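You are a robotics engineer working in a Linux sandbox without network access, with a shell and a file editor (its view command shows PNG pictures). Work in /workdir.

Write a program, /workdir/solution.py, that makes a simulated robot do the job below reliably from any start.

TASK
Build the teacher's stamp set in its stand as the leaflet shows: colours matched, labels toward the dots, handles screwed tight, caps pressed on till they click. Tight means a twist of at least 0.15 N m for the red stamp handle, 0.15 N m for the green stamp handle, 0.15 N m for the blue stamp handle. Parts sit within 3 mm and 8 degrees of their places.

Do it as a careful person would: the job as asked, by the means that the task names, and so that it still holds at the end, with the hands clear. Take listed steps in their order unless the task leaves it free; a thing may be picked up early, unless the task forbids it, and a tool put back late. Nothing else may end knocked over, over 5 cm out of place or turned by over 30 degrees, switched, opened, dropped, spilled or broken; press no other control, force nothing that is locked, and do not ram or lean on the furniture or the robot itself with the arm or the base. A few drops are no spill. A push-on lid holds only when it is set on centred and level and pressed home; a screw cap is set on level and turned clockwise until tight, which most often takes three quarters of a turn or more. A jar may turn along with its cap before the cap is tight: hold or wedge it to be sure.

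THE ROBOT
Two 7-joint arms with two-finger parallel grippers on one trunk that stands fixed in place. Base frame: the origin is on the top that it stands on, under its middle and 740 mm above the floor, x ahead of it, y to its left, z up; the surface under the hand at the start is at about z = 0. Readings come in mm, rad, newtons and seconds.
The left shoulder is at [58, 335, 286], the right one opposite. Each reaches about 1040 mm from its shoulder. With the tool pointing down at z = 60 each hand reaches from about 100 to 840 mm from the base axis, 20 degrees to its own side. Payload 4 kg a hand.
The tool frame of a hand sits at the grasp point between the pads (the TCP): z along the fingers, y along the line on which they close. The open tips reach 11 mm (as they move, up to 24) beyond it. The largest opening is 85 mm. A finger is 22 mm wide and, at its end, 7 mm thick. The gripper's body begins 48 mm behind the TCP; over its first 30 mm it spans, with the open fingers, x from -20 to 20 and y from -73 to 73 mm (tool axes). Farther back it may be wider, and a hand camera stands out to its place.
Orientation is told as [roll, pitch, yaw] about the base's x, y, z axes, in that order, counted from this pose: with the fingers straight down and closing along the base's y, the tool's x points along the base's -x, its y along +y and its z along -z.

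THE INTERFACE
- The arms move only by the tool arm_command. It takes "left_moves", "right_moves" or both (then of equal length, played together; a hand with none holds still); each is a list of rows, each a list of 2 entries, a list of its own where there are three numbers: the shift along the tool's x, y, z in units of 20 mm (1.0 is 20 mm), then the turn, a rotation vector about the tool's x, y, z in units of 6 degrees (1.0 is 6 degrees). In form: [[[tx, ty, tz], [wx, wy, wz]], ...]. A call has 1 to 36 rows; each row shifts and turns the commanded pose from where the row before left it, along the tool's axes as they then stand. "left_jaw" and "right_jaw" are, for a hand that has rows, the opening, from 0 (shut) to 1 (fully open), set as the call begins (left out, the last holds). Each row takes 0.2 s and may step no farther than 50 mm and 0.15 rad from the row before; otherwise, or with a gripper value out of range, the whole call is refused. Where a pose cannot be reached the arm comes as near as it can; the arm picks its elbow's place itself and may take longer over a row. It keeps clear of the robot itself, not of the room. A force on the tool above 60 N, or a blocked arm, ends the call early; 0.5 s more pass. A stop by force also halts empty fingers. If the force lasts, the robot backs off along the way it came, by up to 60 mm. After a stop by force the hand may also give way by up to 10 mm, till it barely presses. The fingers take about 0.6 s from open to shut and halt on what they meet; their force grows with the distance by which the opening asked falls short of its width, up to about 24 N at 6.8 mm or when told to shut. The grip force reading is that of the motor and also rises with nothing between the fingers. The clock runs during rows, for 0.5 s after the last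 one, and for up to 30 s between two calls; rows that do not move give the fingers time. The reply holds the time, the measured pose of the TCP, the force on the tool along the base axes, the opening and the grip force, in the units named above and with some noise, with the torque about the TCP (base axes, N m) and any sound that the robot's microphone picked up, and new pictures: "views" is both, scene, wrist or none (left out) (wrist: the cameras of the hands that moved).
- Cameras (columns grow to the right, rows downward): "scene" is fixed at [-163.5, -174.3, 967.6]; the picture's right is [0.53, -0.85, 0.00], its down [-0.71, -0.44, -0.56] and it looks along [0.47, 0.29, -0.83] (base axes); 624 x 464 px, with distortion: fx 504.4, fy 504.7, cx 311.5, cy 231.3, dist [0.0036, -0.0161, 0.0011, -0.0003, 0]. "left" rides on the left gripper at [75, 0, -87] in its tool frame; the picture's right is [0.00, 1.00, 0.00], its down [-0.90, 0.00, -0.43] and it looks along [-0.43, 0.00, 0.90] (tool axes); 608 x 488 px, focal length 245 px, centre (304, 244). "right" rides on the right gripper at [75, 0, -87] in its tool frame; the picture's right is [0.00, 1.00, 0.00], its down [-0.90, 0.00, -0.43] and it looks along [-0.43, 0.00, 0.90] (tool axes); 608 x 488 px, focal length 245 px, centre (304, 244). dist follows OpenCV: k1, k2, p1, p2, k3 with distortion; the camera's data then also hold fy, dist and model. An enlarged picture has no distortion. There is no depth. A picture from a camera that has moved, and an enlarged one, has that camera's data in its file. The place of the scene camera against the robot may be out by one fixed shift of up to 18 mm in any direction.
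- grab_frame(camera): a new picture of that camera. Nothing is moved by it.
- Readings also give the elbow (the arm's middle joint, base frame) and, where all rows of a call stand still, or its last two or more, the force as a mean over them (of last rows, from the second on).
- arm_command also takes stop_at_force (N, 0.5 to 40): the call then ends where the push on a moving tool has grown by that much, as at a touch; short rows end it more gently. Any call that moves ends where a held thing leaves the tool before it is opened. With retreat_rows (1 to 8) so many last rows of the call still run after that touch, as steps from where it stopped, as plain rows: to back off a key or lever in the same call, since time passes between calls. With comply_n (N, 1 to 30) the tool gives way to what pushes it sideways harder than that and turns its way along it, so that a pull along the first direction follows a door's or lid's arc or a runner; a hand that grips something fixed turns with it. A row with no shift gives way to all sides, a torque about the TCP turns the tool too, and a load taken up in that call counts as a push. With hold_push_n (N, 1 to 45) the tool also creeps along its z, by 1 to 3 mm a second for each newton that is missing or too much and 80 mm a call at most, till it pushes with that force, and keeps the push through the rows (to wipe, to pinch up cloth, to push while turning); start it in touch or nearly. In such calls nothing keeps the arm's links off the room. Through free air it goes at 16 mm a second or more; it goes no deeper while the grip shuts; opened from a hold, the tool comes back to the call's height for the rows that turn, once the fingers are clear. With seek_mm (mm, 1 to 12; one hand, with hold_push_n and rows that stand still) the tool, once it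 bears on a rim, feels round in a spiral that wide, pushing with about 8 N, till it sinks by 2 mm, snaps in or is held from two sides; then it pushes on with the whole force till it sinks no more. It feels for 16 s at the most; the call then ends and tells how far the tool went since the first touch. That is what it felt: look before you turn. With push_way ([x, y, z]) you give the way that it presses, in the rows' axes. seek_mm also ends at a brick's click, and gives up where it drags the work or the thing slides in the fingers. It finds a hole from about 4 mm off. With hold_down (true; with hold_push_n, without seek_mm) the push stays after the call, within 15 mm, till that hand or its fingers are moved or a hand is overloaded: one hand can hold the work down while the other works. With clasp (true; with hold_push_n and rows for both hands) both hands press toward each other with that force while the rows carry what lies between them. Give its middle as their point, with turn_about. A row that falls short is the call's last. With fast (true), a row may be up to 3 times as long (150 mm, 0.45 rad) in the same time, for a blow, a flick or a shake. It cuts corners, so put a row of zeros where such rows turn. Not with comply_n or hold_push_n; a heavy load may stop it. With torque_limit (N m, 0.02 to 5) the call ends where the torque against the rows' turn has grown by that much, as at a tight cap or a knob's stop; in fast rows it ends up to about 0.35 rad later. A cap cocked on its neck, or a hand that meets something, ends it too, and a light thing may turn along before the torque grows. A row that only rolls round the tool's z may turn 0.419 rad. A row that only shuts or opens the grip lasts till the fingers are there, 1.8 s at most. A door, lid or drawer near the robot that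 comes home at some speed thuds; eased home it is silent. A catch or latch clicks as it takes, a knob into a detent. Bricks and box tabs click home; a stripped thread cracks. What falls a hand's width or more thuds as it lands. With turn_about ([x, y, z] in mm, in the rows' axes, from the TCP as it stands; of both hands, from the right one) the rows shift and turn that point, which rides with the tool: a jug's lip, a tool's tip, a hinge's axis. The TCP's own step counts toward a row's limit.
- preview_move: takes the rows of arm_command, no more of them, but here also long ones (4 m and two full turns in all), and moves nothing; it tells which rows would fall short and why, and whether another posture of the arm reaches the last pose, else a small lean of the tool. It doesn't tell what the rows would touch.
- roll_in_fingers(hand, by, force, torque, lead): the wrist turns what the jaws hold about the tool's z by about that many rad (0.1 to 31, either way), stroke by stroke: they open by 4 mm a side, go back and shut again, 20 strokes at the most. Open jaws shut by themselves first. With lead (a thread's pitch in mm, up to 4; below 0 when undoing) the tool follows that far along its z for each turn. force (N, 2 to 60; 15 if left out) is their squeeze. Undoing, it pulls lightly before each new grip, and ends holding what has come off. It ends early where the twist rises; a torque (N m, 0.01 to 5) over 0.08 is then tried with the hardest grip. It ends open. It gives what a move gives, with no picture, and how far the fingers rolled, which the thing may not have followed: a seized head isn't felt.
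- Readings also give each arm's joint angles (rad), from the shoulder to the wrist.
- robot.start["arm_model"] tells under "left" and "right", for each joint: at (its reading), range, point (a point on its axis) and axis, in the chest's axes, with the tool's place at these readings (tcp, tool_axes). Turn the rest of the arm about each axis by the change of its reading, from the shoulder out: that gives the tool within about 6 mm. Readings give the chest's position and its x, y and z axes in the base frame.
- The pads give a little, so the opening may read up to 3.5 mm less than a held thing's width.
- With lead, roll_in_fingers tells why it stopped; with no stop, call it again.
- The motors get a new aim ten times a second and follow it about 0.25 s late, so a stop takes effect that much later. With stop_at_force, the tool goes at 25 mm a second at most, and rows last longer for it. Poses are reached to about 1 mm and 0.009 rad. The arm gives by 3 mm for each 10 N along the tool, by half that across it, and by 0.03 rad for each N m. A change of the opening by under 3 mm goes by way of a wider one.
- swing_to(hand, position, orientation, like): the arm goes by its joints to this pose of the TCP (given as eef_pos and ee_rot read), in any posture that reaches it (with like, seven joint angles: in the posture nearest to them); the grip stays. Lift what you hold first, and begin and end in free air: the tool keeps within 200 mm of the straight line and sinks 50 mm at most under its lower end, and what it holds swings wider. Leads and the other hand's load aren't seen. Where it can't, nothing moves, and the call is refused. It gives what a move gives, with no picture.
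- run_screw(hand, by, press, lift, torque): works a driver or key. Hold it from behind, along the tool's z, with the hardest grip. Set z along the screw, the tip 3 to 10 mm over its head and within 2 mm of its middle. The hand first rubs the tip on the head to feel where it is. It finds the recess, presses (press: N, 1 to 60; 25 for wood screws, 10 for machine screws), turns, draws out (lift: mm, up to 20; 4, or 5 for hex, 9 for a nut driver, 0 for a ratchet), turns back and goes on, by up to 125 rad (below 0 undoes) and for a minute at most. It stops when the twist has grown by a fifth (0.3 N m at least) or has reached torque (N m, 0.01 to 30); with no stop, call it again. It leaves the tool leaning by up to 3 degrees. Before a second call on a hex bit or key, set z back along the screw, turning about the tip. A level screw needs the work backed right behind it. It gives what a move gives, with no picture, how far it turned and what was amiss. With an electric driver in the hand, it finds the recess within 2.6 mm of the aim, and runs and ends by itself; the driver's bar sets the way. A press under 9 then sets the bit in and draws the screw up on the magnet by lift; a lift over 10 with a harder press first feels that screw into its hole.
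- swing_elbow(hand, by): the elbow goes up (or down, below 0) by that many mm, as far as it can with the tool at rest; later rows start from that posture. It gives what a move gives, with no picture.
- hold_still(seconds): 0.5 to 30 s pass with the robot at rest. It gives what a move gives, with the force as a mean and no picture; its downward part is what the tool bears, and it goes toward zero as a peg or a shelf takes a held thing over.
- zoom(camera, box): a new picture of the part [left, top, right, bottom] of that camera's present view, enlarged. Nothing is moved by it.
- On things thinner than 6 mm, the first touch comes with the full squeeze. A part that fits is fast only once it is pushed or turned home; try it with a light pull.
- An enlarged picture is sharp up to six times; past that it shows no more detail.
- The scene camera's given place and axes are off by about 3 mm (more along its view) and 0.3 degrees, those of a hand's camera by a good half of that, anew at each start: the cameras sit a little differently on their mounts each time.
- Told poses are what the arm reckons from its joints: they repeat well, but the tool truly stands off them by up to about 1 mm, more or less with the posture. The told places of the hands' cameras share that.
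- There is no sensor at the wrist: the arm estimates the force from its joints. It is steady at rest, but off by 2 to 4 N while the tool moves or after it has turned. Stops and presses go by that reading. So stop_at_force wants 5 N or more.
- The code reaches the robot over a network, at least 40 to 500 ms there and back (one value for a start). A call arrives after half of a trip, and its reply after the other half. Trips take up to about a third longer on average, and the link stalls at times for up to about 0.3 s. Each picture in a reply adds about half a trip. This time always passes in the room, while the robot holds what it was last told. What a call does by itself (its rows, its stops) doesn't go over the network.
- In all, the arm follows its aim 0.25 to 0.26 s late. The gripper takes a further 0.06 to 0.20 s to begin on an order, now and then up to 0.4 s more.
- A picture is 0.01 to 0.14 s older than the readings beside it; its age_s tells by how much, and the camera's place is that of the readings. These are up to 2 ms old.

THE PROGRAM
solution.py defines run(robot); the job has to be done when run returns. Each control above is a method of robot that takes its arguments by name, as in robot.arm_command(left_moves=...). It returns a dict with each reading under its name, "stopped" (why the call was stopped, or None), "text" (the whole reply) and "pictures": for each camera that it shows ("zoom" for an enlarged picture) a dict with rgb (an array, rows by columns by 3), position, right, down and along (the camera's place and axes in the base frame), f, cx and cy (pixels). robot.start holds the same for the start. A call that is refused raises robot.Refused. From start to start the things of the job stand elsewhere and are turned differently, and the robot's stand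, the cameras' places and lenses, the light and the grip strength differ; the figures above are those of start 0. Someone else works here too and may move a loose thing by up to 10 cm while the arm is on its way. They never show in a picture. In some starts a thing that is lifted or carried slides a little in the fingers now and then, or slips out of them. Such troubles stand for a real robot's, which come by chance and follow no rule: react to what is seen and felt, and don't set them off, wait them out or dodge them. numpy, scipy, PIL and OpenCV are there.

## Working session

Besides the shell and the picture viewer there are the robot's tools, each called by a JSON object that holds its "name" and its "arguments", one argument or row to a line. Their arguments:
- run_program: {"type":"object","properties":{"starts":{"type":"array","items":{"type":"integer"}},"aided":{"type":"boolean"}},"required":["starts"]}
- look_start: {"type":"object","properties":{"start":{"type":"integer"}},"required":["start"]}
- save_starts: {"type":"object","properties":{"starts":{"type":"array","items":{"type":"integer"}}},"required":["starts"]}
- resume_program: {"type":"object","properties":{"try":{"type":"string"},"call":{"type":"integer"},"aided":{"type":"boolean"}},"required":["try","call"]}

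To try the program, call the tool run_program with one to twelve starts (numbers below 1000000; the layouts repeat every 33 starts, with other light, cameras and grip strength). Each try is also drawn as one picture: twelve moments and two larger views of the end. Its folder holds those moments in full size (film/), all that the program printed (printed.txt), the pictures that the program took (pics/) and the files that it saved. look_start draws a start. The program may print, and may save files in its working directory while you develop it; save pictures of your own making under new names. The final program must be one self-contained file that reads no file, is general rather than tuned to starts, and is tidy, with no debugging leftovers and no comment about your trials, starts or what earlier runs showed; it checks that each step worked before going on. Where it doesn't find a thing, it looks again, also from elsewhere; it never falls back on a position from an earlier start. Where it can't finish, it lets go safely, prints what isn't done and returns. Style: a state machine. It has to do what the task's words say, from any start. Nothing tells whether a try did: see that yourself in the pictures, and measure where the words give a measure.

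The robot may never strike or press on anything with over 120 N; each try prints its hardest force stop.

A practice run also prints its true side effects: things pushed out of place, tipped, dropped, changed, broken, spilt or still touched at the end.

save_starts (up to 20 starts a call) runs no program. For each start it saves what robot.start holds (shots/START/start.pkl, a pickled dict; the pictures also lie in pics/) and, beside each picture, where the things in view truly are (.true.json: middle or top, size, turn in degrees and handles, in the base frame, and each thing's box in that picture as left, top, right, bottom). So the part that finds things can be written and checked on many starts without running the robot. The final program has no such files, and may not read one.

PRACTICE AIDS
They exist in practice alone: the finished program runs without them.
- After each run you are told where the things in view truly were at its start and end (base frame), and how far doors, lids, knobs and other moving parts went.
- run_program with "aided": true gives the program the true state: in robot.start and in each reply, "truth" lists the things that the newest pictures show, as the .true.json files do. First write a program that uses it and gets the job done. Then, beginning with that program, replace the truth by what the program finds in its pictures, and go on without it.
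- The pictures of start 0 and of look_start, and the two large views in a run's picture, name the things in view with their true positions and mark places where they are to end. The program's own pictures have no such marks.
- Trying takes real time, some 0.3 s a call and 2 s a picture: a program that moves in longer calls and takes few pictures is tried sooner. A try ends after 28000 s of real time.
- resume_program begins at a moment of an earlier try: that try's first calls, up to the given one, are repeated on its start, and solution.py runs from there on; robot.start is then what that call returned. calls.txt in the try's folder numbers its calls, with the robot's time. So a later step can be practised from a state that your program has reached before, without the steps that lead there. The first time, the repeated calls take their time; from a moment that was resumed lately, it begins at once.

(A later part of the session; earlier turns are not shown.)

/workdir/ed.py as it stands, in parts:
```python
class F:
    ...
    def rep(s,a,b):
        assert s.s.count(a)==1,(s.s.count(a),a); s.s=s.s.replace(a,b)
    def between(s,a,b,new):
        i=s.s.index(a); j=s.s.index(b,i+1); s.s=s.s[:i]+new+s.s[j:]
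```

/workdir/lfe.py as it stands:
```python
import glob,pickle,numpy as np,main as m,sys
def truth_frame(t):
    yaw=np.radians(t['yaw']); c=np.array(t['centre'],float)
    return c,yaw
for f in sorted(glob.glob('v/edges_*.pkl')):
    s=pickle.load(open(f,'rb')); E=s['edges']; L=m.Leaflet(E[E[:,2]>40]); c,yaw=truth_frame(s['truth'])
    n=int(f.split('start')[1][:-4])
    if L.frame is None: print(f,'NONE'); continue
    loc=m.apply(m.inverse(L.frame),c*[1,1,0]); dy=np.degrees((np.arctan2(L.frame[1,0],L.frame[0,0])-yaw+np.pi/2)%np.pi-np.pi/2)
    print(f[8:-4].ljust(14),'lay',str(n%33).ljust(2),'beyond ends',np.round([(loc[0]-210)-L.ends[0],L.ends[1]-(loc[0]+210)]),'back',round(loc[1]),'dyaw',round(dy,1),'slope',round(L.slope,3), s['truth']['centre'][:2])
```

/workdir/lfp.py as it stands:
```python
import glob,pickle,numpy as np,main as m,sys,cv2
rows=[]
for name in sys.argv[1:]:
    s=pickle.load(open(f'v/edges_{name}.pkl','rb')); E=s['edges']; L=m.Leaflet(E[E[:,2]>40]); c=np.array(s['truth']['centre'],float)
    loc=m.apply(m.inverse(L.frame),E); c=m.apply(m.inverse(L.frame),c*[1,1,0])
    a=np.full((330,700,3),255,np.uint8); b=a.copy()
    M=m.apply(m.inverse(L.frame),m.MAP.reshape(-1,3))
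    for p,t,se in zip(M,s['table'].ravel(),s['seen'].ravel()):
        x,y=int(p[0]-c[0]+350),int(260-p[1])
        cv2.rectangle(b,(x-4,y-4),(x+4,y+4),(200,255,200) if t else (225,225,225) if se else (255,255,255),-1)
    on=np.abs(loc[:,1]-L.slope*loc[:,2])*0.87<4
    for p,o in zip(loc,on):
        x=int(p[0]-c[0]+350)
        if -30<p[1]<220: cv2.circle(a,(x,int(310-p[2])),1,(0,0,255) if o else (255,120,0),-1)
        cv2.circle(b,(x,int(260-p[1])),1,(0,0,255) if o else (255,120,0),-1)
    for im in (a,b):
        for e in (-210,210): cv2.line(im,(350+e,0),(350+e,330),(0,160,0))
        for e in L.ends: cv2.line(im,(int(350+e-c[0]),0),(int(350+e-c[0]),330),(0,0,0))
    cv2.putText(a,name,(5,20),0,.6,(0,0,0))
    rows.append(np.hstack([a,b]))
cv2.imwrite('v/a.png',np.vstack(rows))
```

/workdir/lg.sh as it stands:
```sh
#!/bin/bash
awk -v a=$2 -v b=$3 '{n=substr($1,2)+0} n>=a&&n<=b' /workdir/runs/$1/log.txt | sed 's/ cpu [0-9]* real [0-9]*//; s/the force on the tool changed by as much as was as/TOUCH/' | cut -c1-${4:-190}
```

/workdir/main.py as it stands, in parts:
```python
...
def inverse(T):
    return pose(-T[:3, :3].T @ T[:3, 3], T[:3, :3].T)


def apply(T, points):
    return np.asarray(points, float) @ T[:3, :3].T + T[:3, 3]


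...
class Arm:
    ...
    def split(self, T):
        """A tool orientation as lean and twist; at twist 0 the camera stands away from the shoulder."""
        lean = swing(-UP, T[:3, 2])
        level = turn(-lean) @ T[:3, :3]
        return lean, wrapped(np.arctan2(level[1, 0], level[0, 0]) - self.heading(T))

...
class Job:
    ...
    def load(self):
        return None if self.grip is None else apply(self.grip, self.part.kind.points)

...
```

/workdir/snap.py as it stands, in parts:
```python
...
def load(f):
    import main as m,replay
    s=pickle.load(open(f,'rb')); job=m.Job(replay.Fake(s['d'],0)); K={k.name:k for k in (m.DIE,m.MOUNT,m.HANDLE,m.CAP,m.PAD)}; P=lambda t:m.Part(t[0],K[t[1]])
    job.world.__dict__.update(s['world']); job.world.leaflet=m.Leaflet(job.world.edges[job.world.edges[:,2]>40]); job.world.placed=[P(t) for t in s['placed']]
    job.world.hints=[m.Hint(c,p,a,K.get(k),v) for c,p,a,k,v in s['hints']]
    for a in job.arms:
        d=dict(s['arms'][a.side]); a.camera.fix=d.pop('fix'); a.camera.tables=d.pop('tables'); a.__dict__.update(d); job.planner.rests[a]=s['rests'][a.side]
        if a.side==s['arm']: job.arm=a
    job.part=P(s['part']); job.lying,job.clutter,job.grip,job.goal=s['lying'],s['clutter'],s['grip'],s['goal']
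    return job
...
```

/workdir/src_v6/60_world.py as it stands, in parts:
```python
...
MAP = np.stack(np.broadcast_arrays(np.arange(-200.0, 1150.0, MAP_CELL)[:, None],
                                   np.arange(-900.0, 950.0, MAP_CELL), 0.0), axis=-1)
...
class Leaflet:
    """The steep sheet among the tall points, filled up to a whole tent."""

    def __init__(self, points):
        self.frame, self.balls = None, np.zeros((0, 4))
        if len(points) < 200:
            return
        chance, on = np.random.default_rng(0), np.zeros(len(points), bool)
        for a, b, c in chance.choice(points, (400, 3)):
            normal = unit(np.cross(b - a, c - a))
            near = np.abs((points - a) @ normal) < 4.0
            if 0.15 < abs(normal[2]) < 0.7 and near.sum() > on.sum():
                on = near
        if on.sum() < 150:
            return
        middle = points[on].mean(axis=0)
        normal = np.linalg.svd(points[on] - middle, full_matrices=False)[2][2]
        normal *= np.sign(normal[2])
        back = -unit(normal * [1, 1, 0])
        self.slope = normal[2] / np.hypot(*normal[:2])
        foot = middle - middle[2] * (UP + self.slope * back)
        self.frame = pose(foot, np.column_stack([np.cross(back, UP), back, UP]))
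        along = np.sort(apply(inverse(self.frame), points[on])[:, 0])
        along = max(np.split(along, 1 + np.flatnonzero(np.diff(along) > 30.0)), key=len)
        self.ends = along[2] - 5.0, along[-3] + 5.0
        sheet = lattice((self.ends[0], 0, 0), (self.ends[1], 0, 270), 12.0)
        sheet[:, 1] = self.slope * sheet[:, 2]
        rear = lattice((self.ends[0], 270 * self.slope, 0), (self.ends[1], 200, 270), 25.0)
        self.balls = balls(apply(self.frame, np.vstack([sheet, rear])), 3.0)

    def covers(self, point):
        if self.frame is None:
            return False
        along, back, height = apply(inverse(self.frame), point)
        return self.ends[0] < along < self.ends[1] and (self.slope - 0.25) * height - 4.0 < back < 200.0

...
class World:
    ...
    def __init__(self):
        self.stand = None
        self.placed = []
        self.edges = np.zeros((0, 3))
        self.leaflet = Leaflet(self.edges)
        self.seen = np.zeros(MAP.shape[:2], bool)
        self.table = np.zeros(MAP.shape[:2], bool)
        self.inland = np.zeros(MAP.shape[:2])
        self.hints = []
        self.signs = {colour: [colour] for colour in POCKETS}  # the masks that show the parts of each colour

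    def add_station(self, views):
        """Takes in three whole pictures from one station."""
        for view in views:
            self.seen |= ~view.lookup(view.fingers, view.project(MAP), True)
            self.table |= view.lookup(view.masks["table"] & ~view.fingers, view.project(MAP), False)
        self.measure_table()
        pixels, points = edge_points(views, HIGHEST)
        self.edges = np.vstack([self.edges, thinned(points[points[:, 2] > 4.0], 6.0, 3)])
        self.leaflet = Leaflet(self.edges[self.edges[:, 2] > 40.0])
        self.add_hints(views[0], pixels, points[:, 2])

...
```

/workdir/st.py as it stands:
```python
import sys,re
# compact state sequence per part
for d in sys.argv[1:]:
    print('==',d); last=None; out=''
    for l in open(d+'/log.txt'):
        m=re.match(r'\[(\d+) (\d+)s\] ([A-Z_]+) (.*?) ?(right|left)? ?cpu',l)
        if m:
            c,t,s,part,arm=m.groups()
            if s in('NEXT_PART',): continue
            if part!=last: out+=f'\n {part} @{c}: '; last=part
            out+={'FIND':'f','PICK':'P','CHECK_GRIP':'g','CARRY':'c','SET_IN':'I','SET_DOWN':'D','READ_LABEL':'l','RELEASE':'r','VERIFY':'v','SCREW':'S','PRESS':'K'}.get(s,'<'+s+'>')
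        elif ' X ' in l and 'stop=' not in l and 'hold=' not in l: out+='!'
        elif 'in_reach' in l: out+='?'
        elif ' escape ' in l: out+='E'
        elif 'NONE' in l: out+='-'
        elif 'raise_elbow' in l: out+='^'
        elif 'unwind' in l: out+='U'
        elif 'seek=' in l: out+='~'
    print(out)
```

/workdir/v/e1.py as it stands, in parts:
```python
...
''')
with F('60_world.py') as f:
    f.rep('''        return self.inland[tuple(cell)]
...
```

View /workdir/v/a.png

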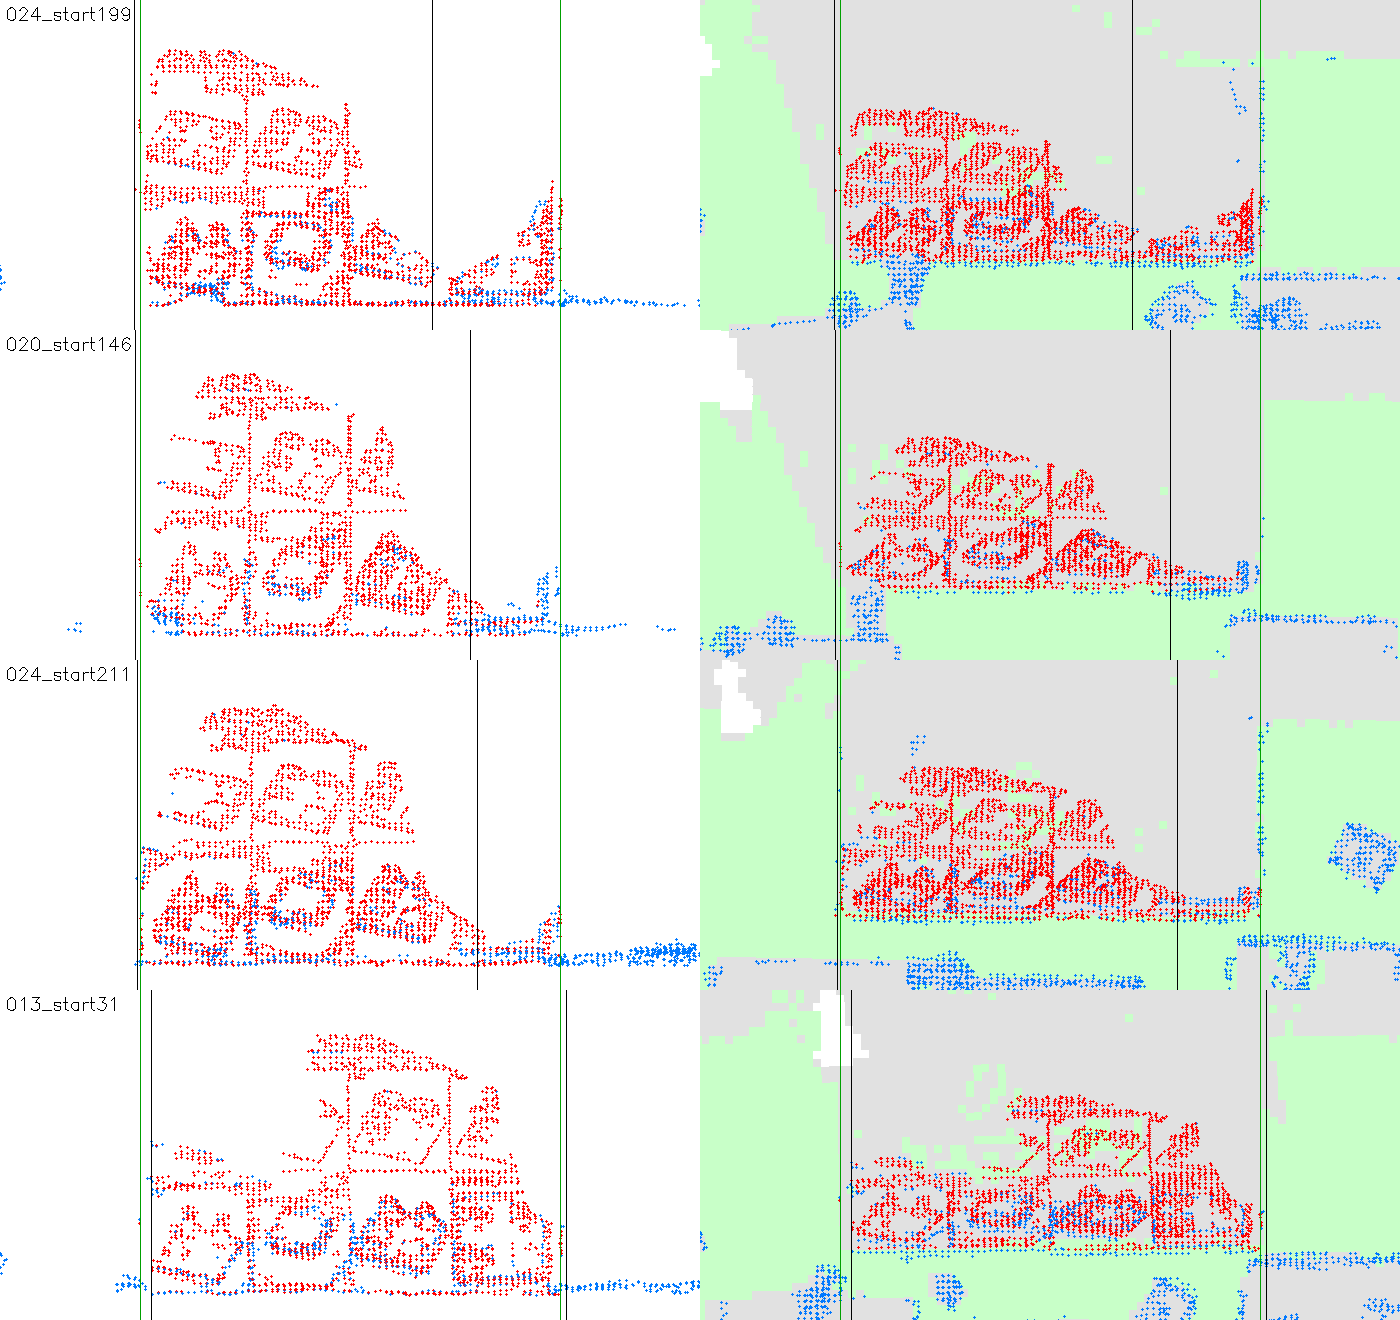

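```bash
cd /workdir; python - <<'E'
from ed import F
with F('60_world.py') as f:
    f.rep('''    def __init__(self, points):
        self.frame, self.balls = None, np.zeros((0, 4))
        if len(points) < 200:
''','''    LENGTH = 420.0

    def __init__(self, edges):
        self.frame, self.balls = None, np.zeros((0, 4))
        points = edges[edges[:, 2] > 40.0]
        if len(points) < 200:
''')
    f.rep('''        along = np.sort(apply(inverse(self.frame), points[on])[:, 0])
        along = max(np.split(along, 1 + np.flatnonzero(np.diff(along) > 30.0)), key=len)
        self.ends = along[2] - 5.0, along[-3] + 5.0
''','''        self.ends = self.extent(edges[(np.abs((edges - middle) @ normal) < 5.0) & (edges[:, 2] > 15.0)])
''')
    f.rep('''    def covers(self, point):
''','''    def extent(self, points):
        """The ends of the stretch that takes in every place where a whole sheet may stand, given some points on it."""
        along, starts = apply(inverse(self.frame), points)[:, 0], np.arange(-self.LENGTH, 0.0)
        counts = (np.abs(along - starts[:, None] - self.LENGTH / 2) < self.LENGTH / 2).sum(axis=1)
        likely = starts[counts >= counts.max() - 3]
        return likely[0] - 4.0, likely[-1] + self.LENGTH + 4.0

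    def covers(self, point):
''')
    f.rep("Leaflet(self.edges[self.edges[:, 2] > 40.0])","Leaflet(self.edges)")
E
sed -i 's/m.Leaflet(E\[E\[:,2\]>40\])/m.Leaflet(E)/' lfe.py lfp.py; sed -i 's/m.Leaflet(job.world.edges\[job.world.edges\[:,2\]>40\])/m.Leaflet(job.world.edges)/' snap.py; ./build.sh; python lfe.py | cut -c1-50 | paste - - 
```

```text
012_start1     lay 1  beyond ends [12.  4.] back 9	012_start14    lay 14 beyond ends [13.  7.] back 1
012_start20    lay 20 beyond ends [ 2. 10.] back 9	012_start26    lay 26 beyond ends [6. 3.] back 98 
013_start13    lay 13 beyond ends [12.  1.] back 1	013_start16    lay 16 beyond ends [12.  4.] back 9
013_start2     lay 2  beyond ends [11.  1.] back 1	013_start22    lay 22 beyond ends [10.  4.] back 1
013_start24    lay 24 beyond ends [11.  1.] back 1	013_start26    lay 26 beyond ends [6. 3.] back 99 
013_start3     lay 3  beyond ends [15.  2.] back 9	013_start30    lay 30 beyond ends [13.  6.] back 1
013_start31    lay 31 beyond ends [ 2. 16.] back 1	013_start5     lay 5  beyond ends [13.  2.] back 1
013_start6     lay 6  beyond ends [15.  3.] back 1	013_start9     lay 9  beyond ends [11. -0.] back 9
014_start10    lay 10 beyond ends [ 9. -1.] back 1	014_start11    lay 11 beyond ends [5. 4.] back 100
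014_start7     lay 7  beyond ends [ 3. 17.] back 1	014_start8     lay 8  beyond ends [6. 4.] back 100
015_start103   lay 4  beyond ends [2. 7.] back 101	015_start106   lay 7  beyond ends [11.  9.] back 1
015_start107   lay 8  beyond ends [11.  1.] back 9	015_start109   lay 10 beyond ends [10.  1.] back 1
015_start110   lay 11 beyond ends [13.  1.] back 9	015_start111   lay 12 beyond ends [ 9. 13.] back 1
015_start114   lay 15 beyond ends [6. 3.] back 99 	015_start116   lay 17 beyond ends [14.  5.] back 9
015_start117   lay 18 beyond ends [11. -1.] back 9	015_start118   lay 19 beyond ends [11.  6.] back 1
015_start120   lay 21 beyond ends [11. -1.] back 9	015_start99    lay 0  beyond ends [7. 4.] back 101
019_start107   lay 8  beyond ends [11.  1.] back 9	019_start41    lay 8  beyond ends [11. -1.] back 9
019_start44    lay 11 beyond ends [11. -1.] back 1	019_start8     lay 8  beyond ends [6. 9.] back 100
020_start134   lay 2  beyond ends [1. 7.] back 98 	020_start143   lay 11 beyond ends [11.  1.] back 1
020_start146   lay 14 beyond ends [24.  4.] back 9	020_start152   lay 20 beyond ends [4. 7.] back 101
020_start155   lay 23 beyond ends [12.  0.] back 9	020_start157   lay 25 beyond ends [15. 10.] back 1
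020_start158   lay 26 beyond ends [12.  6.] back 9	020_start159   lay 27 beyond ends [ 2. 11.] back 9
020_start160   lay 28 beyond ends [12. -2.] back 9	020_start161   lay 29 beyond ends [3. 7.] back 98 
020_start164   lay 32 beyond ends [12.  1.] back 1	020_start173   lay 8  beyond ends [12. -2.] back 9
024_start199   lay 1  beyond ends [3. 9.] back 99 	024_start201   lay 3  beyond ends [13.  1.] back 9
024_start203   lay 5  beyond ends [13.  1.] back 1	024_start204   lay 6  beyond ends [10.  0.] back 1
024_start206   lay 8  beyond ends [10.  3.] back 1	024_start211   lay 13 beyond ends [3. 5.] back 101
024_start214   lay 16 beyond ends [ 9. -0.] back 9	024_start220   lay 22 beyond ends [14.  7.] back 1
024_start221   lay 23 beyond ends [9. 2.] back 98 	024_start227   lay 29 beyond ends [12.  1.] back 1
024_start228   lay 30 beyond ends [ 9. 18.] back 1	024_start229   lay 31 beyond ends [12.  5.] back 1
```

```bash
cd /workdir; cat > lfe2.py <<'E'
import glob,pickle,numpy as np,main as m,sys
D=[]
for f in sorted(glob.glob('v/edges_*.pkl')):
    s=pickle.load(open(f,'rb')); E=s['edges']; L=m.Leaflet(E); c=np.array(s['truth']['centre'],float)
    loc=m.apply(m.inverse(L.frame),c*[1,1,0]); P=m.apply(m.inverse(L.frame),E)
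    d=np.abs(P[:,1]-L.slope*P[:,2])/np.hypot(1,L.slope)
    D.append((int(f.split('start')[1][:-4])%33,P,d,loc[0]))
for W,mar,tol,zmin,dm in [(420,4,3,15,5),(426,2,3,15,5),(428,0,3,15,5),(428,1,2,15,5),(430,0,2,15,5),(430,0,1,15,5),(426,2,2,20,5),(426,2,2,15,4),(424,3,3,15,5),(424,3,5,15,5)]:
    R=[]
    for lay,P,d,c in D:
        al=P[(d<dm)&(P[:,2]>zmin),0]; st=np.arange(-W,0.0)
        cn=(np.abs(al-st[:,None]-W/2)<W/2).sum(1); lk=st[cn>=cn.max()-tol]
        R.append((lay,(c-210)-(lk[0]-mar),lk[-1]+W+mar-(c+210)))
    R=np.array(R); t=np.isin(R[:,0],(8,11))
    print((W,mar,tol,zmin,dm),'near',np.round(np.percentile(R[:,1],[0,10,50,90,100])),'far',np.round(np.percentile(R[:,2],[0,10,50,90,100])),'tight',np.round(R[t,1]))
E
python lfe2.py
```

```text
(420, 4, 3, 15, 5) near [ 1.  3. 11. 13. 24.] far [-2. -1.  3. 10. 18.] tight [ 5.  6. 11. 13. 11. 11. 11.  6. 11. 12. 10.]
(426, 2, 3, 15, 5) near [ 5.  6.  9. 17. 28.] far [ 2.  3.  6. 14. 21.] tight [ 5.  9. 15.  7. 14.  6.  7.  7. 15. 11. 10.]
(428, 0, 3, 15, 5) near [ 5.  6.  9. 17. 60.] far [ 1.  3.  6. 14. 21.] tight [ 5.  9. 15.  7. 14.  6.  7.  8. 15.  9.  9.]
(428, 1, 2, 15, 5) near [ 5.  6.  9. 17. 56.] far [ 2.  3.  7. 14. 22.] tight [ 6. 10. 16.  8. 15.  7.  8.  8. 16.  9. 10.]
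(430, 0, 2, 15, 5) near [ 6.  7. 10. 18. 57.] far [ 3.  4.  7. 13. 23.] tight [ 7. 11. 16.  9. 16.  8.  9.  9. 17. 10. 11.]
(430, 0, 1, 15, 5) near [ 4.  7.  9. 18. 57.] far [ 2.  3.  7. 11. 22.] tight [ 7. 11. 14.  9. 16.  7.  9.  9. 17. 10. 10.]
(426, 2, 2, 20, 5) near [ 4.  6.  9. 17. 73.] far [-49.   3.   6.  14.  21.] tight [ 5.  9. 15.  7. 14.  6.  7.  7. 15. 10.  9.]
(426, 2, 2, 15, 4) near [ 4.  6.  9. 17. 29.] far [-0.  3.  6. 14. 21.] tight [ 5.  9. 15.  7. 14.  6.  7.  7. 15. 10.  9.]
(424, 3, 3, 15, 5) near [ 4.  5. 10. 16. 27.] far [ 1.  4.  6. 13. 20.] tight [ 4.  8. 14.  6. 13.  5. 14.  6. 14. 15.  8.]
(424, 3, 5, 15, 5) near [ 4.  6. 12. 17. 53.] far [ 3.  4.  6. 14. 23.] tight [ 8.  9. 14.  6. 14.  5. 14.  7. 14. 15. 12.]
```

```bash
cd /workdir; python - <<'E'
from ed import F
with F('60_world.py') as f:
    f.rep('''    LENGTH = 420.0

    def __init__(self, edges):''','''    LENGTH = 426.0

    def __init__(self, edges, table):''')
    f.rep("(edges[:, 2] > 15.0)])","(edges[:, 2] > 15.0)], table)")
    f.between('    def extent(self, points):','    def covers(self, point):','''    def extent(self, points, table):
        """The ends of a whole sheet that takes in most of the points on its plane, and stands on the least table."""
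        along, table = apply(inverse(self.frame), points)[:, 0], apply(inverse(self.frame), table)
        bare, middles = table[np.abs(table[:, 1] - 50.0) < 30.0, 0], np.arange(-200.0, 200.0)[:, None]
        within, over = (np.abs(spots - middles) < self.LENGTH / 2 for spots in (along, bare))
        along = np.sort(along[within[(within.sum(axis=1) - 0.5 * over.sum(axis=1)).argmax()]])
        low, high = along[2] - 4.0, along[-3] + 4.0
        return min(low, high - self.LENGTH), max(high, low + self.LENGTH)

''')
    f.rep("self.leaflet = Leaflet(self.edges)\n        self.seen","self.leaflet = Leaflet(self.edges, self.edges)\n        self.seen")
    f.rep("self.leaflet = Leaflet(self.edges)\n        self.add_hints","self.leaflet = Leaflet(self.edges, MAP[self.table])\n        self.add_hints")
E
sed -n '/^class Leaflet/,/def is_near/p' src/60_world.py; sed -i "s/m.Leaflet(E)/m.Leaflet(E,m.MAP[s['table']])/" lfe.py lfp.py; sed -i 's/m.Leaflet(job.world.edges)/m.Leaflet(job.world.edges,m.MAP[job.world.table])/' snap.py; ./build.sh; python lfe.py | cut -c1-45 | paste - - - 
```

```text
class Leaflet:
    """The steep sheet among the tall points, filled up to a whole tent."""

    LENGTH = 426.0

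    def __init__(self, edges, table):
        self.frame, self.balls = None, np.zeros((0, 4))
        points = edges[edges[:, 2] > 40.0]
        if len(points) < 200:
            return
        chance, on = np.random.default_rng(0), np.zeros(len(points), bool)
        for a, b, c in chance.choice(points, (400, 3)):
            normal = unit(np.cross(b - a, c - a))
            near = np.abs((points - a) @ normal) < 4.0
            if 0.15 < abs(normal[2]) < 0.7 and near.sum() > on.sum():
                on = near
        if on.sum() < 150:
            return
        middle = points[on].mean(axis=0)
        normal = np.linalg.svd(points[on] - middle, full_matrices=False)[2][2]
        normal *= np.sign(normal[2])
        back = -unit(normal * [1, 1, 0])
        self.slope = normal[2] / np.hypot(*normal[:2])
        foot = middle - middle[2] * (UP + self.slope * back)
        self.frame = pose(foot, np.column_stack([np.cross(back, UP), back, UP]))
        self.ends = self.extent(edges[(np.abs((edges - middle) @ normal) < 5.0) & (edges[:, 2] > 15.0)], table)
        sheet = lattice((self.ends[0], 0, 0), (self.ends[1], 0, 270), 12.0)
        sheet[:, 1] = self.slope * sheet[:, 2]
        rear = lattice((self.ends[0], 270 * self.slope, 0), (self.ends[1], 200, 270), 25.0)
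        self.balls = balls(apply(self.frame, np.vstack([sheet, rear])), 3.0)

    def extent(self, points, table):
        """The ends of a whole sheet that takes in most of the points on its plane, and stands on the least table."""
        along, table = apply(inverse(self.frame), points)[:, 0], apply(inverse(self.frame), table)
        bare, middles = table[np.abs(table[:, 1] - 50.0) < 30.0, 0], np.arange(-200.0, 200.0)[:, None]
        within, over = (np.abs(spots - middles) < self.LENGTH / 2 for spots in (along, bare))
        along = np.sort(along[within[(within.sum(axis=1) - 0.5 * over.sum(axis=1)).argmax()]])
        low, high = along[2] - 4.0, along[-3] + 4.0
        return min(low, high - self.LENGTH), max(high, low + self.LENGTH)

    def covers(self, point):
        if self.frame is None:
            return False
        along, back, height = apply(inverse(self.frame), point)
        return self.ends[0] < along < self.ends[1] and (self.slope - 0.25) * height - 4.0 < back < 200.0

    def is_near(self, point):
012_start1     lay 1  beyond ends [10.  0.] b	012_start14    lay 14 beyond ends [11.  5.] b	012_start20    lay 20 beyond ends [-2.  8.] b
012_start26    lay 26 beyond ends [5. 2.] bac	013_start13    lay 13 beyond ends [6. 6.] bac	013_start16    lay 16 beyond ends [4. 4.] bac
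013_start2     lay 2  beyond ends [ 9. -1.] b	013_start22    lay 22 beyond ends [3. 6.] bac	013_start24    lay 24 beyond ends [7. 5.] bac
013_start26    lay 26 beyond ends [5. 2.] bac	013_start3     lay 3  beyond ends [9. 2.] bac	013_start30    lay 30 beyond ends [5. 4.] bac
013_start31    lay 31 beyond ends [ 0. 13.] b	013_start5     lay 5  beyond ends [12.  1.] b	013_start6     lay 6  beyond ends [7. 3.] bac
013_start9     lay 9  beyond ends [8. 5.] bac	014_start10    lay 10 beyond ends [ 9. -0.] b	014_start11    lay 11 beyond ends [4. 7.] bac
014_start7     lay 7  beyond ends [ 1. 15.] b	014_start8     lay 8  beyond ends [6. 3.] bac	015_start103   lay 4  beyond ends [5. 6.] bac
015_start106   lay 7  beyond ends [4. 5.] bac	015_start107   lay 8  beyond ends [10. -3.] b	015_start109   lay 10 beyond ends [7. 4.] bac
015_start110   lay 11 beyond ends [7. 4.] bac	015_start111   lay 12 beyond ends [4. 9.] bac	015_start114   lay 15 beyond ends [6. 2.] bac
015_start116   lay 17 beyond ends [12.  1.] b	015_start117   lay 18 beyond ends [9. 3.] bac	015_start118   lay 19 beyond ends [6. 5.] bac
015_start120   lay 21 beyond ends [ 9. -3.] b	015_start99    lay 0  beyond ends [5. 1.] bac	019_start107   lay 8  beyond ends [12. -3.] b
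019_start41    lay 8  beyond ends [6. 5.] bac	019_start44    lay 11 beyond ends [8. 4.] bac	019_start8     lay 8  beyond ends [6. 4.] bac
020_start134   lay 2  beyond ends [5. 7.] bac	020_start143   lay 11 beyond ends [ 9. -1.] b	020_start146   lay 14 beyond ends [23.  2.] b
020_start152   lay 20 beyond ends [1. 5.] bac	020_start155   lay 23 beyond ends [7. 4.] bac	020_start157   lay 25 beyond ends [13.  8.] b
020_start158   lay 26 beyond ends [6. 6.] bac	020_start159   lay 27 beyond ends [0. 9.] bac	020_start160   lay 28 beyond ends [10. -3.] b
020_start161   lay 29 beyond ends [7. 6.] bac	020_start164   lay 32 beyond ends [10. -1.] b	020_start173   lay 8  beyond ends [11.  1.] b
024_start199   lay 1  beyond ends [4. 5.] bac	024_start201   lay 3  beyond ends [7. 2.] bac	024_start203   lay 5  beyond ends [11. -0.] b
024_start204   lay 6  beyond ends [4. 7.] bac	024_start206   lay 8  beyond ends [6. 3.] bac	024_start211   lay 13 beyond ends [3. 4.] bac
024_start214   lay 16 beyond ends [11. -2.] b	024_start220   lay 22 beyond ends [13.  4.] b	024_start221   lay 23 beyond ends [6. 5.] bac
024_start227   lay 29 beyond ends [7. 5.] bac	024_start228   lay 30 beyond ends [ 4. 12.] b	024_start229   lay 31 beyond ends [11.  2.] b
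```

```bash
cd /workdir; python st.py runs/024_start214 runs/024_start204; grep -n "SET_IN\|AUDIT\|PRESS" runs/024_start214/log.txt | cut -c1-60 | paste - - -
```

```text
== runs/024_start214

  @0: <SURVEY>^^^^<CALIBRATE>^
 blue die @90: ffPgDfPgcI~rv
 green die @157: fPgDfPgcI!fPgDfPgcI~rv
 red die @271: fPgcI~rv
 blue mount @303: flPgcI~cI~cI~cI~cD<AUDIT>
 blue die @378: v
 blue mount @383: flPgcDflPgcI~cD<AUDIT>
 blue die @461: v
 blue mount @466: flPgcI~cD<AUDIT>
 blue die @506: v
 blue mount @511: flPgcI~rv
 green mount @549: flPgcI~rv
 red mount @589: flPgcI~rv
 blue handle @629: fPgD^^f^PgD^fPgcISv
 green handle @729: ffPgDfPgcISv
 red handle @798: fPgcISv
 blue cap @832: f^PgcIK!v
 green cap @877: f^P^^gcIKv
 red cap @930: fP^^gc^IK!!vffPgD^fPgD^fP^^gD^fPgcIK!v
 ink pad @1122: fPgcI~rv
  @1156: <INSPECT><FINISH><REPORT>
== runs/024_start204

  @0: <SURVEY><CALIBRATE>
 blue die @74: fPgcDfPgc^I~rv
 green die @139: f^PgcI~rv
 red die @173: fPgDfPfffPgcI~rv
 blue mount @266: flPgc^Irv^
 green mount @313: flPgcI~rv
 red mount @351: flPgcI~rv
 blue handle @391: fPgDfPgcISv
 green handle @454: f^PgDfPgDfPgcISv
 red handle @546: f^PgcI~Sv
 blue cap @585: fPgcDfPgc^IK!v
 green cap @649: f^PgDfPgcIK!v
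 red cap @712: fPgDfPgcIK!v
 ink pad @770: fPgcD!fPgcDfPgcI~rv
  @852: <INSPECT><FINISH><REPORT>
55:[146 223s] SET_IN blue die right cpu 30 real 323	96:[207 334s] SET_IN green die left cpu 50 real 528	129:[260 414s] SET_IN green die left cpu 68 real 667
153:[292 478s] SET_IN red die left cpu 75 real 805	180:[329 545s] SET_IN blue mount right cpu 82 real 958	188:[340 562s] SET_IN blue mount right cpu 83 real 1004
196:[351 580s] SET_IN blue mount right cpu 83 real 1056	204:[362 598s] SET_IN blue mount right cpu 83 real 1096	215:[378 634s] AUDIT blue mount right cpu 87 real 1164
259:[441 726s] SET_IN blue mount right cpu 105 real 1342	272:[461 762s] AUDIT blue mount right cpu 109 real 1435	294:[490 800s] SET_IN blue mount right cpu 115 real 1514
305:[506 835s] AUDIT blue mount right cpu 118 real 1599	327:[535 873s] SET_IN blue mount right cpu 126 real 1672	356:[575 942s] SET_IN green mount left cpu 135 real 1805
385:[615 1021s] SET_IN red mount right cpu 145 real 1957	448:[716 1214s] SET_IN blue handle left cpu 181 real 2306	492:[785 1416s] SET_IN green handle left cpu 206 real 2739
517:[819 1565s] SET_IN red handle left cpu 211 real 3001	543:[858 1720s] SET_IN blue cap right cpu 220 real 3252	553:[870 1742s] PRESS blue cap right cpu 220 real 3303
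577:[904 1795s] SET_IN green cap right cpu 233 real 3410	593:[924 1830s] PRESS green cap right cpu 233 real 3504	615:[956 1876s] SET_IN red cap right cpu 242 real 3599
622:[964 1892s] PRESS red cap right cpu 242 real 3647	710:[1111 2152s] SET_IN red cap right cpu 289 real 4161	714:[1115 2164s] PRESS red cap right cpu 289 real 4190
735:[1145 2211s] SET_IN ink pad left cpu 297 real 4292		
```

```bash
cd /workdir; ./lg.sh 024_start214 292 384 175 | grep -v "raise_elbow\|best_hint" | head -60; echo ...; ./lg.sh 024_start214 436 545 175 | grep -v "raise_elbow\|best_hint\|fit_stand" | grep -A9 "SET_IN\|VERIFY"
```

```text
[292 478s]    trace_held (380.7,93.4,94.8 y3.3 t0.7) moved [-0.1 -0.   0.3] 0.7d q 0.91 ERR [-0.3  0.2  0.3] true y-177.0 t2
[292 478s] SET_IN red die left
[294 483s]    move l stop=7.0 at [382.4  55.1  68.6] off [-0.  -0.7 -0. ] w 44.2 F [1.5, 0.5, 0.5] togoal [0.5 0. ] h 36.0  
[295 486s]    move l X stop=7.0 at [382.2  56.1  62.7] off [-0.2 -0.4 14.1] w 44.2 F [-2.0, -0.3, 0.6] togoal [-0.5  0. ] h 30.1 TOUCH 
[296 487s]    move l hold=6.0 at [382.   55.8  60.4] w 44.2 F [-1.6, -0.4, 2.7] togoal [-0.3  0.2] h 27.8  
[297 500s]    move l X hold=9.0 seek=3.0 at [380.6  55.3  55.2] w 44.2 F [-3.0, -0.4, 1.4] togoal [-0.2  2.6] h 22.6 it sank and bears again, or is held from two sides 
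[297 500s] RELEASE red die left
[300 504s] VERIFY red die left
[302 506s]    fit_stand (425.0,7.0,0.1 y3.5 t0.0) q 1.00 ERR [0.  1.  0.1] true y3.0 t0
[303 506s]    trace red die (380.3,56.8,22.0 y3.6 t0.0) moved [-0.4 -0.4  0. ] 0.1d q 0.72 ERR [ 0.3  0.8 -0.5] true y-176.0 t0
[303 506s] NEXT_PART red die left
[303 506s] FIND blue mount left
[310 515s]    identify blue mount (581.5,87.7,0.9 y114.1 t4.6) q 0.85 ERR [0.  1.1 0.3] true y-66.0 t0 marks 0.00 -0.98
[310 515s]    settled (582.2,86.9,0.7 y113.9 t0.0) ERR [0.2 0.9 0.2] true y-66.0 t0
[310 515s] READ_LABEL blue mount left
[313 522s]    retrace (581.7,87.0,-0.9 y113.9 t0.0) moved [-0.5 -0.1  1.6] 0.0d q 1.00 ERR [-0.3  1.  -1.4] true y-66.0 t0
[313 522s]    label_side 1.0
[313 522s] PICK blue mount left
[313 522s]    grasp 0.5 right az 270 pitch 0 w 52 slack 14.0
[319 533s]    retrace (583.8,86.0,0.4 y-66.3 t0.0) moved [1.1 1.6 0.3] 0.2d q 1.00 ERR [ 1.8 -0.  -0.1] true y-66.0 t0
[321 537s]    move r stop=7.0 at [584.3  86.6  28.4] off [0.5 0.6 1.1] w 65.9 F [0.7, -0.8, -0.6]  
[322 539s]    move r open=0.0 at [584.3  86.5  28.3] w 51.8 F [0.7, -1.2, -0.4]  
[324 541s] CHECK_GRIP blue mount right
[325 541s]    trace_held (582.9,86.5,74.9 y-66.4 t1.1) moved [-3.2  1.1  1.3] 1.4d q 1.00 ERR [ 1.1 -0.5  0.4] true y-66.0 t0
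[325 541s] CARRY blue mount right
[328 545s]    fit_stand (426.5,6.6,0.5 y3.4 t0.0) q 1.00 ERR [1.5 0.6 0.5] true y3.0 t0
[329 545s]    trace_held (386.4,-58.8,109.8 y3.5 t0.1) moved [ 0.2  0.  -0.1] 0.0d q 1.00 ERR [1.4 0.1 0.3] true y3.0 t1
[329 545s] SET_IN blue mount right
[331 550s]    move r stop=7.0 at [384.7 -25.9  97.4] off [-0.6 -0.6 -0.1] w 51.8 F [0.1, 0.9, 2.3] togoal [-0.7 -0.5] h 68.9  
[332 552s]    move r X stop=7.0 at [386.3 -25.1  86.4] off [ 0.5 -0.4 29.9] w 51.8 F [-0.7, -0.2, -1.0] togoal [0.1 1.1] h 57.9 TOUCH 
[333 554s]    move r hold=6.0 at [386.5 -24.9  86.3] w 51.8 F [-0.5, 0.0, 4.1] togoal [0.3 1.4] h 57.8  
[334 558s]    move r X hold=9.0 seek=3.0 at [384.  -27.   67.2] w 51.8 F [0.2, -0.1, -0.1] togoal [-1.8 -1.3] h 38.8 it sank and bears again, or is held from two sides 
[336 560s] CARRY blue mount right
[339 562s]    fit_stand (426.6,6.6,0.2 y3.4 t0.0) q 1.00 ERR [1.6 0.6 0.2] true y3.0 t0
[340 562s]    trace_held (389.3,-75.8,142.8 y3.2 t0.2) moved [-0.1 -0.  -0.1] 0.5d q 1.00 ERR [1.3 0.2 0.3] true y3.0 t1
[340 562s] SET_IN blue mount right
[342 568s]    move r stop=7.0 at [384.9 -25.9  96.7] off [-0.4 -0.5 -0.4] w 51.8 F [1.3, 0.5, 1.6] togoal [-0.3 -0.4] h 68.6  
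[343 570s]    move r X stop=7.0 at [386.  -25.   86.4] off [ 0.3 -0.2 30.3] w 51.8 F [-1.6, 1.1, 0.3] togoal [0.5 0.7] h 58.3 TOUCH 
[344 572s]    move r hold=6.0 at [386.4 -24.6  86.2] w 51.8 F [-2.6, -0.6, 5.4] togoal [0.9 1.2] h 58.1  
[345 577s]    move r X hold=9.0 seek=3.0 at [386.1 -26.9  67. ] w 51.8 F [-1.7, 0.5, 0.4] togoal [-1.5  0.8] h 38.9 it sank and bears again, or is held from two sides 
[347 579s] CARRY blue mount right
[350 580s]    fit_stand (426.7,6.9,0.1 y3.4 t0.0) q 1.00 ERR [1.7 0.9 0.1] true y3.0 t0
[351 580s]    trace_held (385.7,-25.7,129.6 y3.5 t0.8) moved [ 0.   0.  -0.3] 0.9d q 1.00 ERR [1.7 0.5 0.1] true y3.0 t0
[351 580s] SET_IN blue mount right
[353 586s]    move r stop=7.0 at [385.5 -25.5  95.8] off [ 0.  -0.1 -0.9] w 51.8 F [0.5, -1.1, 1.6] togoal [-0.  0.] h 68.1  
[354 588s]    move r X stop=7.0 at [385.3 -25.3  85.9] off [-0.1  0.1 30.2] w 51.8 F [-0.8, 1.4, -0.2] togoal [ 0.2 -0.2] h 58.2 TOUCH 
[355 589s]    move r hold=6.0 at [385.7 -25.1  85.8] w 51.8 F [-0.6, 1.5, 5.4] togoal [0.4 0.3] h 58.1  
[356 594s]    move r X hold=9.0 seek=3.0 at [383.6 -26.6  66.8] w 51.8 F [-0.7, 0.4, -0.2] togoal [-1.2 -1.8] h 39.1 it sank and bears again, or is held from two sides 
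[358 596s] CARRY blue mount right
[361 598s]    fit_stand (426.8,7.0,-0.3 y3.4 t0.0) q 1.00 ERR [ 1.8  1.  -0.3] true y3.0 t0
[362 598s]    trace_held (384.5,-0.8,185.1 y3.4 t0.3) moved [-0.1  0.  -0. ] 0.6d q 0.99 ERR [ 1.5  0.2 -0.4] true y3.0 t1
[362 598s] SET_IN blue mount right
[364 606s]    move r stop=7.0 at [385.8 -25.5  95.8] off [ 0.3 -0.1 -0.5] w 51.8 F [-1.4, -1.0, -0.8] togoal [-0.   0.2] h 68.5  
[365 608s]    move r X stop=7.0 at [385.6 -26.   85.8] off [ 0.3 -0.7 30.5] w 51.8 F [0.0, -0.7, 1.5] togoal [-0.6 -0. ] h 58.5 TOUCH 
[366 610s]    move r hold=6.0 at [385.9 -25.8  85.7] w 51.8 F [-0.3, -0.8, 5.5] togoal [-0.3  0.3] h 58.4  
[367 614s]    move r X hold=9.0 seek=3.0 at [386.8 -27.6  65.8] w 51.8 F [0.3, -0.2, 0.1] togoal [-2.5  0.8] h 38.5 it sank and bears again, or is held from two sides 
[369 616s] CARRY blue mount right
[369 616s] SET_DOWN blue mount right
[369 616s]    spots 60 (496.0,-156.0,0.0 y0.0 t0.0) (448.0,-156.0,0.0 y0.0 t0.0)
[372 623s]    trace_held (495.7,-154.5,78.2 y-0.1 t0.5) moved [-0.1 -0.  -0.1] 0.6d q 1.00 ERR [ 1.7  0.5 -0.3] true y0.0 t1
...
[441 726s] SET_IN blue mount right
[443 731s]    move r stop=7.0 at [389.  -27.2  96.7] off [ 0.6 -0.5 -0.1] w 38.1 F [2.1, -0.8, -0.4] togoal [0.6 0.4] h 68.9  
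[444 734s]    move r X stop=7.0 at [388.3 -26.4  86.3] off [ 0.6 -0.2 30.5] w 38.1 F [-0.1, 0.5, 0.0] togoal [-0.1 -0.4] h 58.5 TOUCH 
[445 735s]    move r hold=6.0 at [388.7 -25.9  86.2] w 38.1 F [-1.9, -0.5, 5.7] togoal [ 0.3 -0.9] h 58.4  
[446 740s]    move r X hold=9.0 seek=3.0 at [386.8 -28.4  67.3] w 38.1 F [-1.8, -0.6, -0.3] togoal [-1.7  1.6] h 39.5 it sank and bears again, or is held from two sides 
[448 742s] CARRY blue mount right
[452 744s]    trace_held (388.2,-25.4,129.7 y3.2 t0.5) moved [ 0.1  0.  -0.1] 0.5d q 0.92 ERR [1.3 0.6 1.2] true y3.0 t0
[452 744s] SET_DOWN blue mount right
[452 744s]    spots 60 (496.0,-180.0,0.0 y0.0 t0.0) (520.0,-156.0,0.0 y-30.0 t0.0)
[455 751s]    trace_held (497.4,-177.7,75.6 y-0.1 t0.9) moved [-0.2  0.   0.2] 0.1d q 1.00 ERR [1.3 0.2 1.1] true y0.0 t1
--
[461 762s] VERIFY blue die right
[466 767s]    trace blue die (385.9,-28.0,22.2 y3.4 t0.0) moved [-0.8 -0.4 -0. ] 0.0d q 0.81 ERR [ 0.9 -0.  -0.3] true y3.0 t0
[466 767s] NEXT_PART blue die right
[466 767s] FIND blue mount right
[473 775s]    identify blue mount (498.0,-177.0,-0.6 y-0.0 t1.0) q 0.98 ERR [ 1.1  1.1 -1.1] true y0.0 t0 marks 0.00 -1.00
[473 775s]    settled (498.1,-176.9,-0.3 y-0.1 t0.0) ERR [ 1.1  1.1 -0.8] true y0.0 t0
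[473 775s] READ_LABEL blue mount right
[476 782s]    retrace (498.0,-177.3,0.0 y-0.1 t0.0) moved [-0.4 -0.  -0.4] 0.0d q 1.00 ERR [ 1.   0.7 -0.5] true y0.0 t0
[476 782s]    label_side -1.0
[476 782s] PICK blue mount right
--
[490 800s] SET_IN blue mount right
[492 807s]    move r stop=7.0 at [388.2 -26.9  97.5] off [-0.  -0.3 -0.2] w 38.1 F [-0.5, 1.1, 3.2] togoal [-0.1  0.4] h 68.8  
[493 809s]    move r X stop=7.0 at [388.7 -26.5  87.4] off [ 0.4 -0.2 30.7] w 38.1 F [-0.1, -1.7, -0.3] togoal [0.4 0. ] h 58.7 TOUCH 
[494 811s]    move r hold=6.0 at [389.1 -26.   87.3] w 38.1 F [-0.8, -2.4, 6.8] togoal [ 0.9 -0.4] h 58.6  
[495 816s]    move r X hold=9.0 seek=3.0 at [386.6 -27.9  68.4] w 38.1 F [0.7, -2.0, -0.1] togoal [-1.5  1.1] h 39.7 it sank and bears again, or is held from two sides 
[497 818s] CARRY blue mount right
[497 818s] SET_DOWN blue mount right
[497 818s]    spots 60 (424.0,-156.0,0.0 y0.0 t0.0) (448.0,-156.0,0.0 y0.0 t0.0)
[500 824s]    trace_held (425.2,-153.5,75.8 y0.2 t0.4) moved [-0.3  0.1  0.1] 0.5d q 1.00 ERR [1.2 0.5 0.3] true y0.0 t0
[502 828s]    move r stop=7.0 at [ 425.4 -155.1   34. ] off [-0.2 -0.2 -0.5] w 38.1 F [-0.2, -1.0, 0.3] foot [ 423.7 -156.1    5.5]  
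--
[506 835s] VERIFY blue die right
[511 839s]    trace blue die (386.5,-27.2,22.2 y3.4 t0.0) moved [-0.1 -0.5  0.1] 0.0d q 0.97 ERR [ 1.5  0.8 -0.3] true y3.0 t0
[511 839s] NEXT_PART blue die right
[511 839s] FIND blue mount right
[518 847s]    identify blue mount (425.4,-153.0,0.7 y0.2 t3.7) q 0.90 ERR [1.1 1.  0.1] true y0.0 t0 marks 0.00 -1.00
[518 847s]    settled (426.4,-153.1,0.2 y0.3 t0.0) ERR [ 1.4  0.9 -0.3] true y0.0 t0
[518 847s] READ_LABEL blue mount right
[521 856s]    retrace (425.8,-153.0,0.0 y0.2 t0.0) moved [-0.4  0.5  0.1] 0.1d q 0.78 ERR [ 0.8  1.  -0.5] true y0.0 t0
[521 856s]    label_side -1.0
[521 856s] PICK blue mount right
--
[535 873s] SET_IN blue mount right
[537 877s]    move r stop=7.0 at [387.9 -26.7  96.4] off [-0.1  0.  -0.8] w 38.1 F [0.9, -0.8, -1.1] togoal [-0.1  0. ] h 68.2  
[538 879s]    move r X stop=7.0 at [388.2 -27.1  86.3] off [ 0.  -0.3 30.1] w 38.1 F [-0.5, -0.8, 1.7] togoal [0.2 0.5] h 58.1 TOUCH 
[539 881s]    move r hold=6.0 at [388.1 -27.   82.7] w 38.1 F [0.8, 0.5, 2.0] togoal [0.1 0.4] h 54.5  
[540 888s]    move r X hold=9.0 seek=3.0 at [385.4 -28.   63. ] w 38.1 F [0.1, 0.1, 1.3] togoal [-2.7  1.2] h 34.8 it sank and bears again, or is held from two sides 
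[540 888s] RELEASE blue mount right
[543 891s] VERIFY blue mount right
```

```bash
cd /workdir; ./lg.sh 024_start214 945 1000 175 | grep -v "raise_elbow\|best_hint" | head -50
```

```text
[946 1865s]    move r stop=7.0 at [371.3 135.3  27.7] off [ 0.3  0.2 -0.4] w 40.0 F [0.6, -1.8, 1.2]  
[947 1867s]    move r open=0.0 at [371.5 135.4  28.2] w 25.6 F [0.4, -1.2, 2.0]  
[949 1869s] CHECK_GRIP red cap right
[950 1869s]    trace_held (372.2,136.1,123.5 y1.0 t0.4) moved [-1.6  1.1 -0.1] 0.7d q 0.96 ERR [1.2 1.1 0.5] true y159.0 t2
[950 1869s] CARRY red cap right
[955 1876s]    fit_stand (426.6,6.5,-0.3 y3.5 t0.0) q 1.00 ERR [ 1.6  0.5 -0.3] true y4.0 t0
[956 1876s]    trace_held (356.2,34.8,173.2 y-86.8 t0.2) moved [-0.1  0.   0. ] 0.4d q 1.00 ERR [1.2 0.9 0.2] true y72.0 t2
[956 1876s] SET_IN red cap right
[958 1881s]    move r stop=7.0 at [381.4  57.7 137.2] off [-0.6  0.2 -0.4] w 25.6 F [-1.3, -0.8, 0.6] togoal [-0.5 -0.4] h 110.6  
[959 1883s]    move r X stop=7.0 at [382.8  58.2 132.6] off [ 0.3  0.9 12. ] w 25.6 F [0.4, 1.1, 1.3] togoal [0.9 0.2] h 106.0 TOUCH 
[960 1885s]    move r hold=6.0 at [382.8  58.3 132.3] w 25.6 F [0.0, 1.2, 5.3] togoal [1.  0.2] h 105.7  
[962 1887s]    move r stop=7.0 at [384.4  57.8 138. ] off [0.5 0.3 0.4] w 25.6 F [-0.3, -0.3, 1.7] togoal [2.  1.4] h 111.4  
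[963 1891s]    move r X stop=7.0 at [384.3  58.  128.7] off [1.  0.8 8.1] w 25.9 F [0.3, 1.5, 0.8] togoal [2.1 1.2] h 102.1 TOUCH 
[964 1892s]    move r hold=6.0 at [384.1  58.2 128.4] w 25.9 F [-0.1, 0.7, 6.2] togoal [2.2 0.9] h 101.8  
[964 1892s] PRESS red cap right
[965 1894s]    move r hold=16.0 at [385.3  58.8 126.3] w 25.6 F [0.1, -0.3, 14.8] togoal [3.6 1.3] h 99.7  
[966 1896s]    move r hold=22.0 at [386.1  59.8 121.8] w 25.6 F [0.3, -1.7, 20.0] togoal [5.  1.2] h 95.1  
[969 1901s]    move r X  at [383.4  56.9 152.7] off [ -2.2  -1.5 -14.1] w 35.5 F [-0.2, 1.4, -1.4]  
[970 1903s]    move r open=0.0 at [385.7  58.  165.2] off [-0.2 -0.4  0.3] w 0.0 F [0.8, 0.5, -1.4]  
[971 1904s]    move r stop=7.0 at [385.7  58.1 143.1] off [-0.2 -0.3  0.2] w 0.0 F [0.6, 0.4, 1.1]  
[972 1907s]    move r X stop=7.0 at [386.4  59.3 141.2] off [ 0.4  0.6 12.3] w 0.0 F [-2.1, -0.3, 0.2] TOUCH 
[973 1909s]    move r hold=28.0 at [389.8  63.4 139.8] w 0.0 F [-1.8, -0.1, 25.2]  
[975 1911s]    move r X  at [385.8  58.5 167.1] off [ -3.6  -4.2 -17.7] w 0.0 F [-2.7, 0.0, -2.4]  
[975 1911s] VERIFY red cap right
[977 1913s]    fit_stand (426.5,6.6,-0.5 y3.5 t0.0) q 0.99 ERR [ 1.5  0.6 -0.5] true y3.0 t0
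[978 1913s]    trace red cap (381.6,56.7,98.5 y5.1 t0.0) moved [ 0.6 -0.4  0. ] 1.7d q 0.26 ERR [-71.4 -48.3  91.5] true y-94.0 t132
[981 1917s]    fit_stand (426.8,6.3,-1.3 y3.5 t0.0) q 1.00 ERR [ 1.8  0.3 -1.3] true y3.0 t0
[982 1917s]    trace red cap (382.3,56.2,97.6 y3.9 t0.0) moved [0.6 0.4 0.1] 0.5d q 0.40 ERR [-70.7 -48.8  90.6] true y-94.0 t132
[987 1928s]    fit_stand (424.6,6.9,-0.9 y3.8 t0.0) q 0.97 ERR [-0.4  0.9 -0.9] true y3.0 t0
[988 1928s]    trace red cap (379.4,56.6,98.2 y4.0 t0.0) moved [ 0.  -0.7 -0. ] 0.3d q 0.36 ERR [-73.6 -48.4  91.2] true y-94.0 t132
[991 1932s]    fit_stand (424.8,6.8,-0.9 y3.8 t0.0) q 0.98 ERR [-0.2  0.8 -0.9] true y3.0 t0
[992 1932s]    trace red cap (380.1,56.6,98.1 y9.7 t0.0) moved [ 0.7 -0.5  0.1] 6.0d q 0.36 ERR [-72.9 -48.4  91.1] true y-94.0 t132
[992 1932s] NEXT_PART red cap left
[992 1932s] FIND red cap left
[999 1939s]    identify red cap (451.2,103.2,10.1 y91.6 t46.5) q 0.66 ERR [-0.6  2.4  1.2] true y-94.0 t132 marks 0.39 0.00
[999 1939s] FIND red cap left
```

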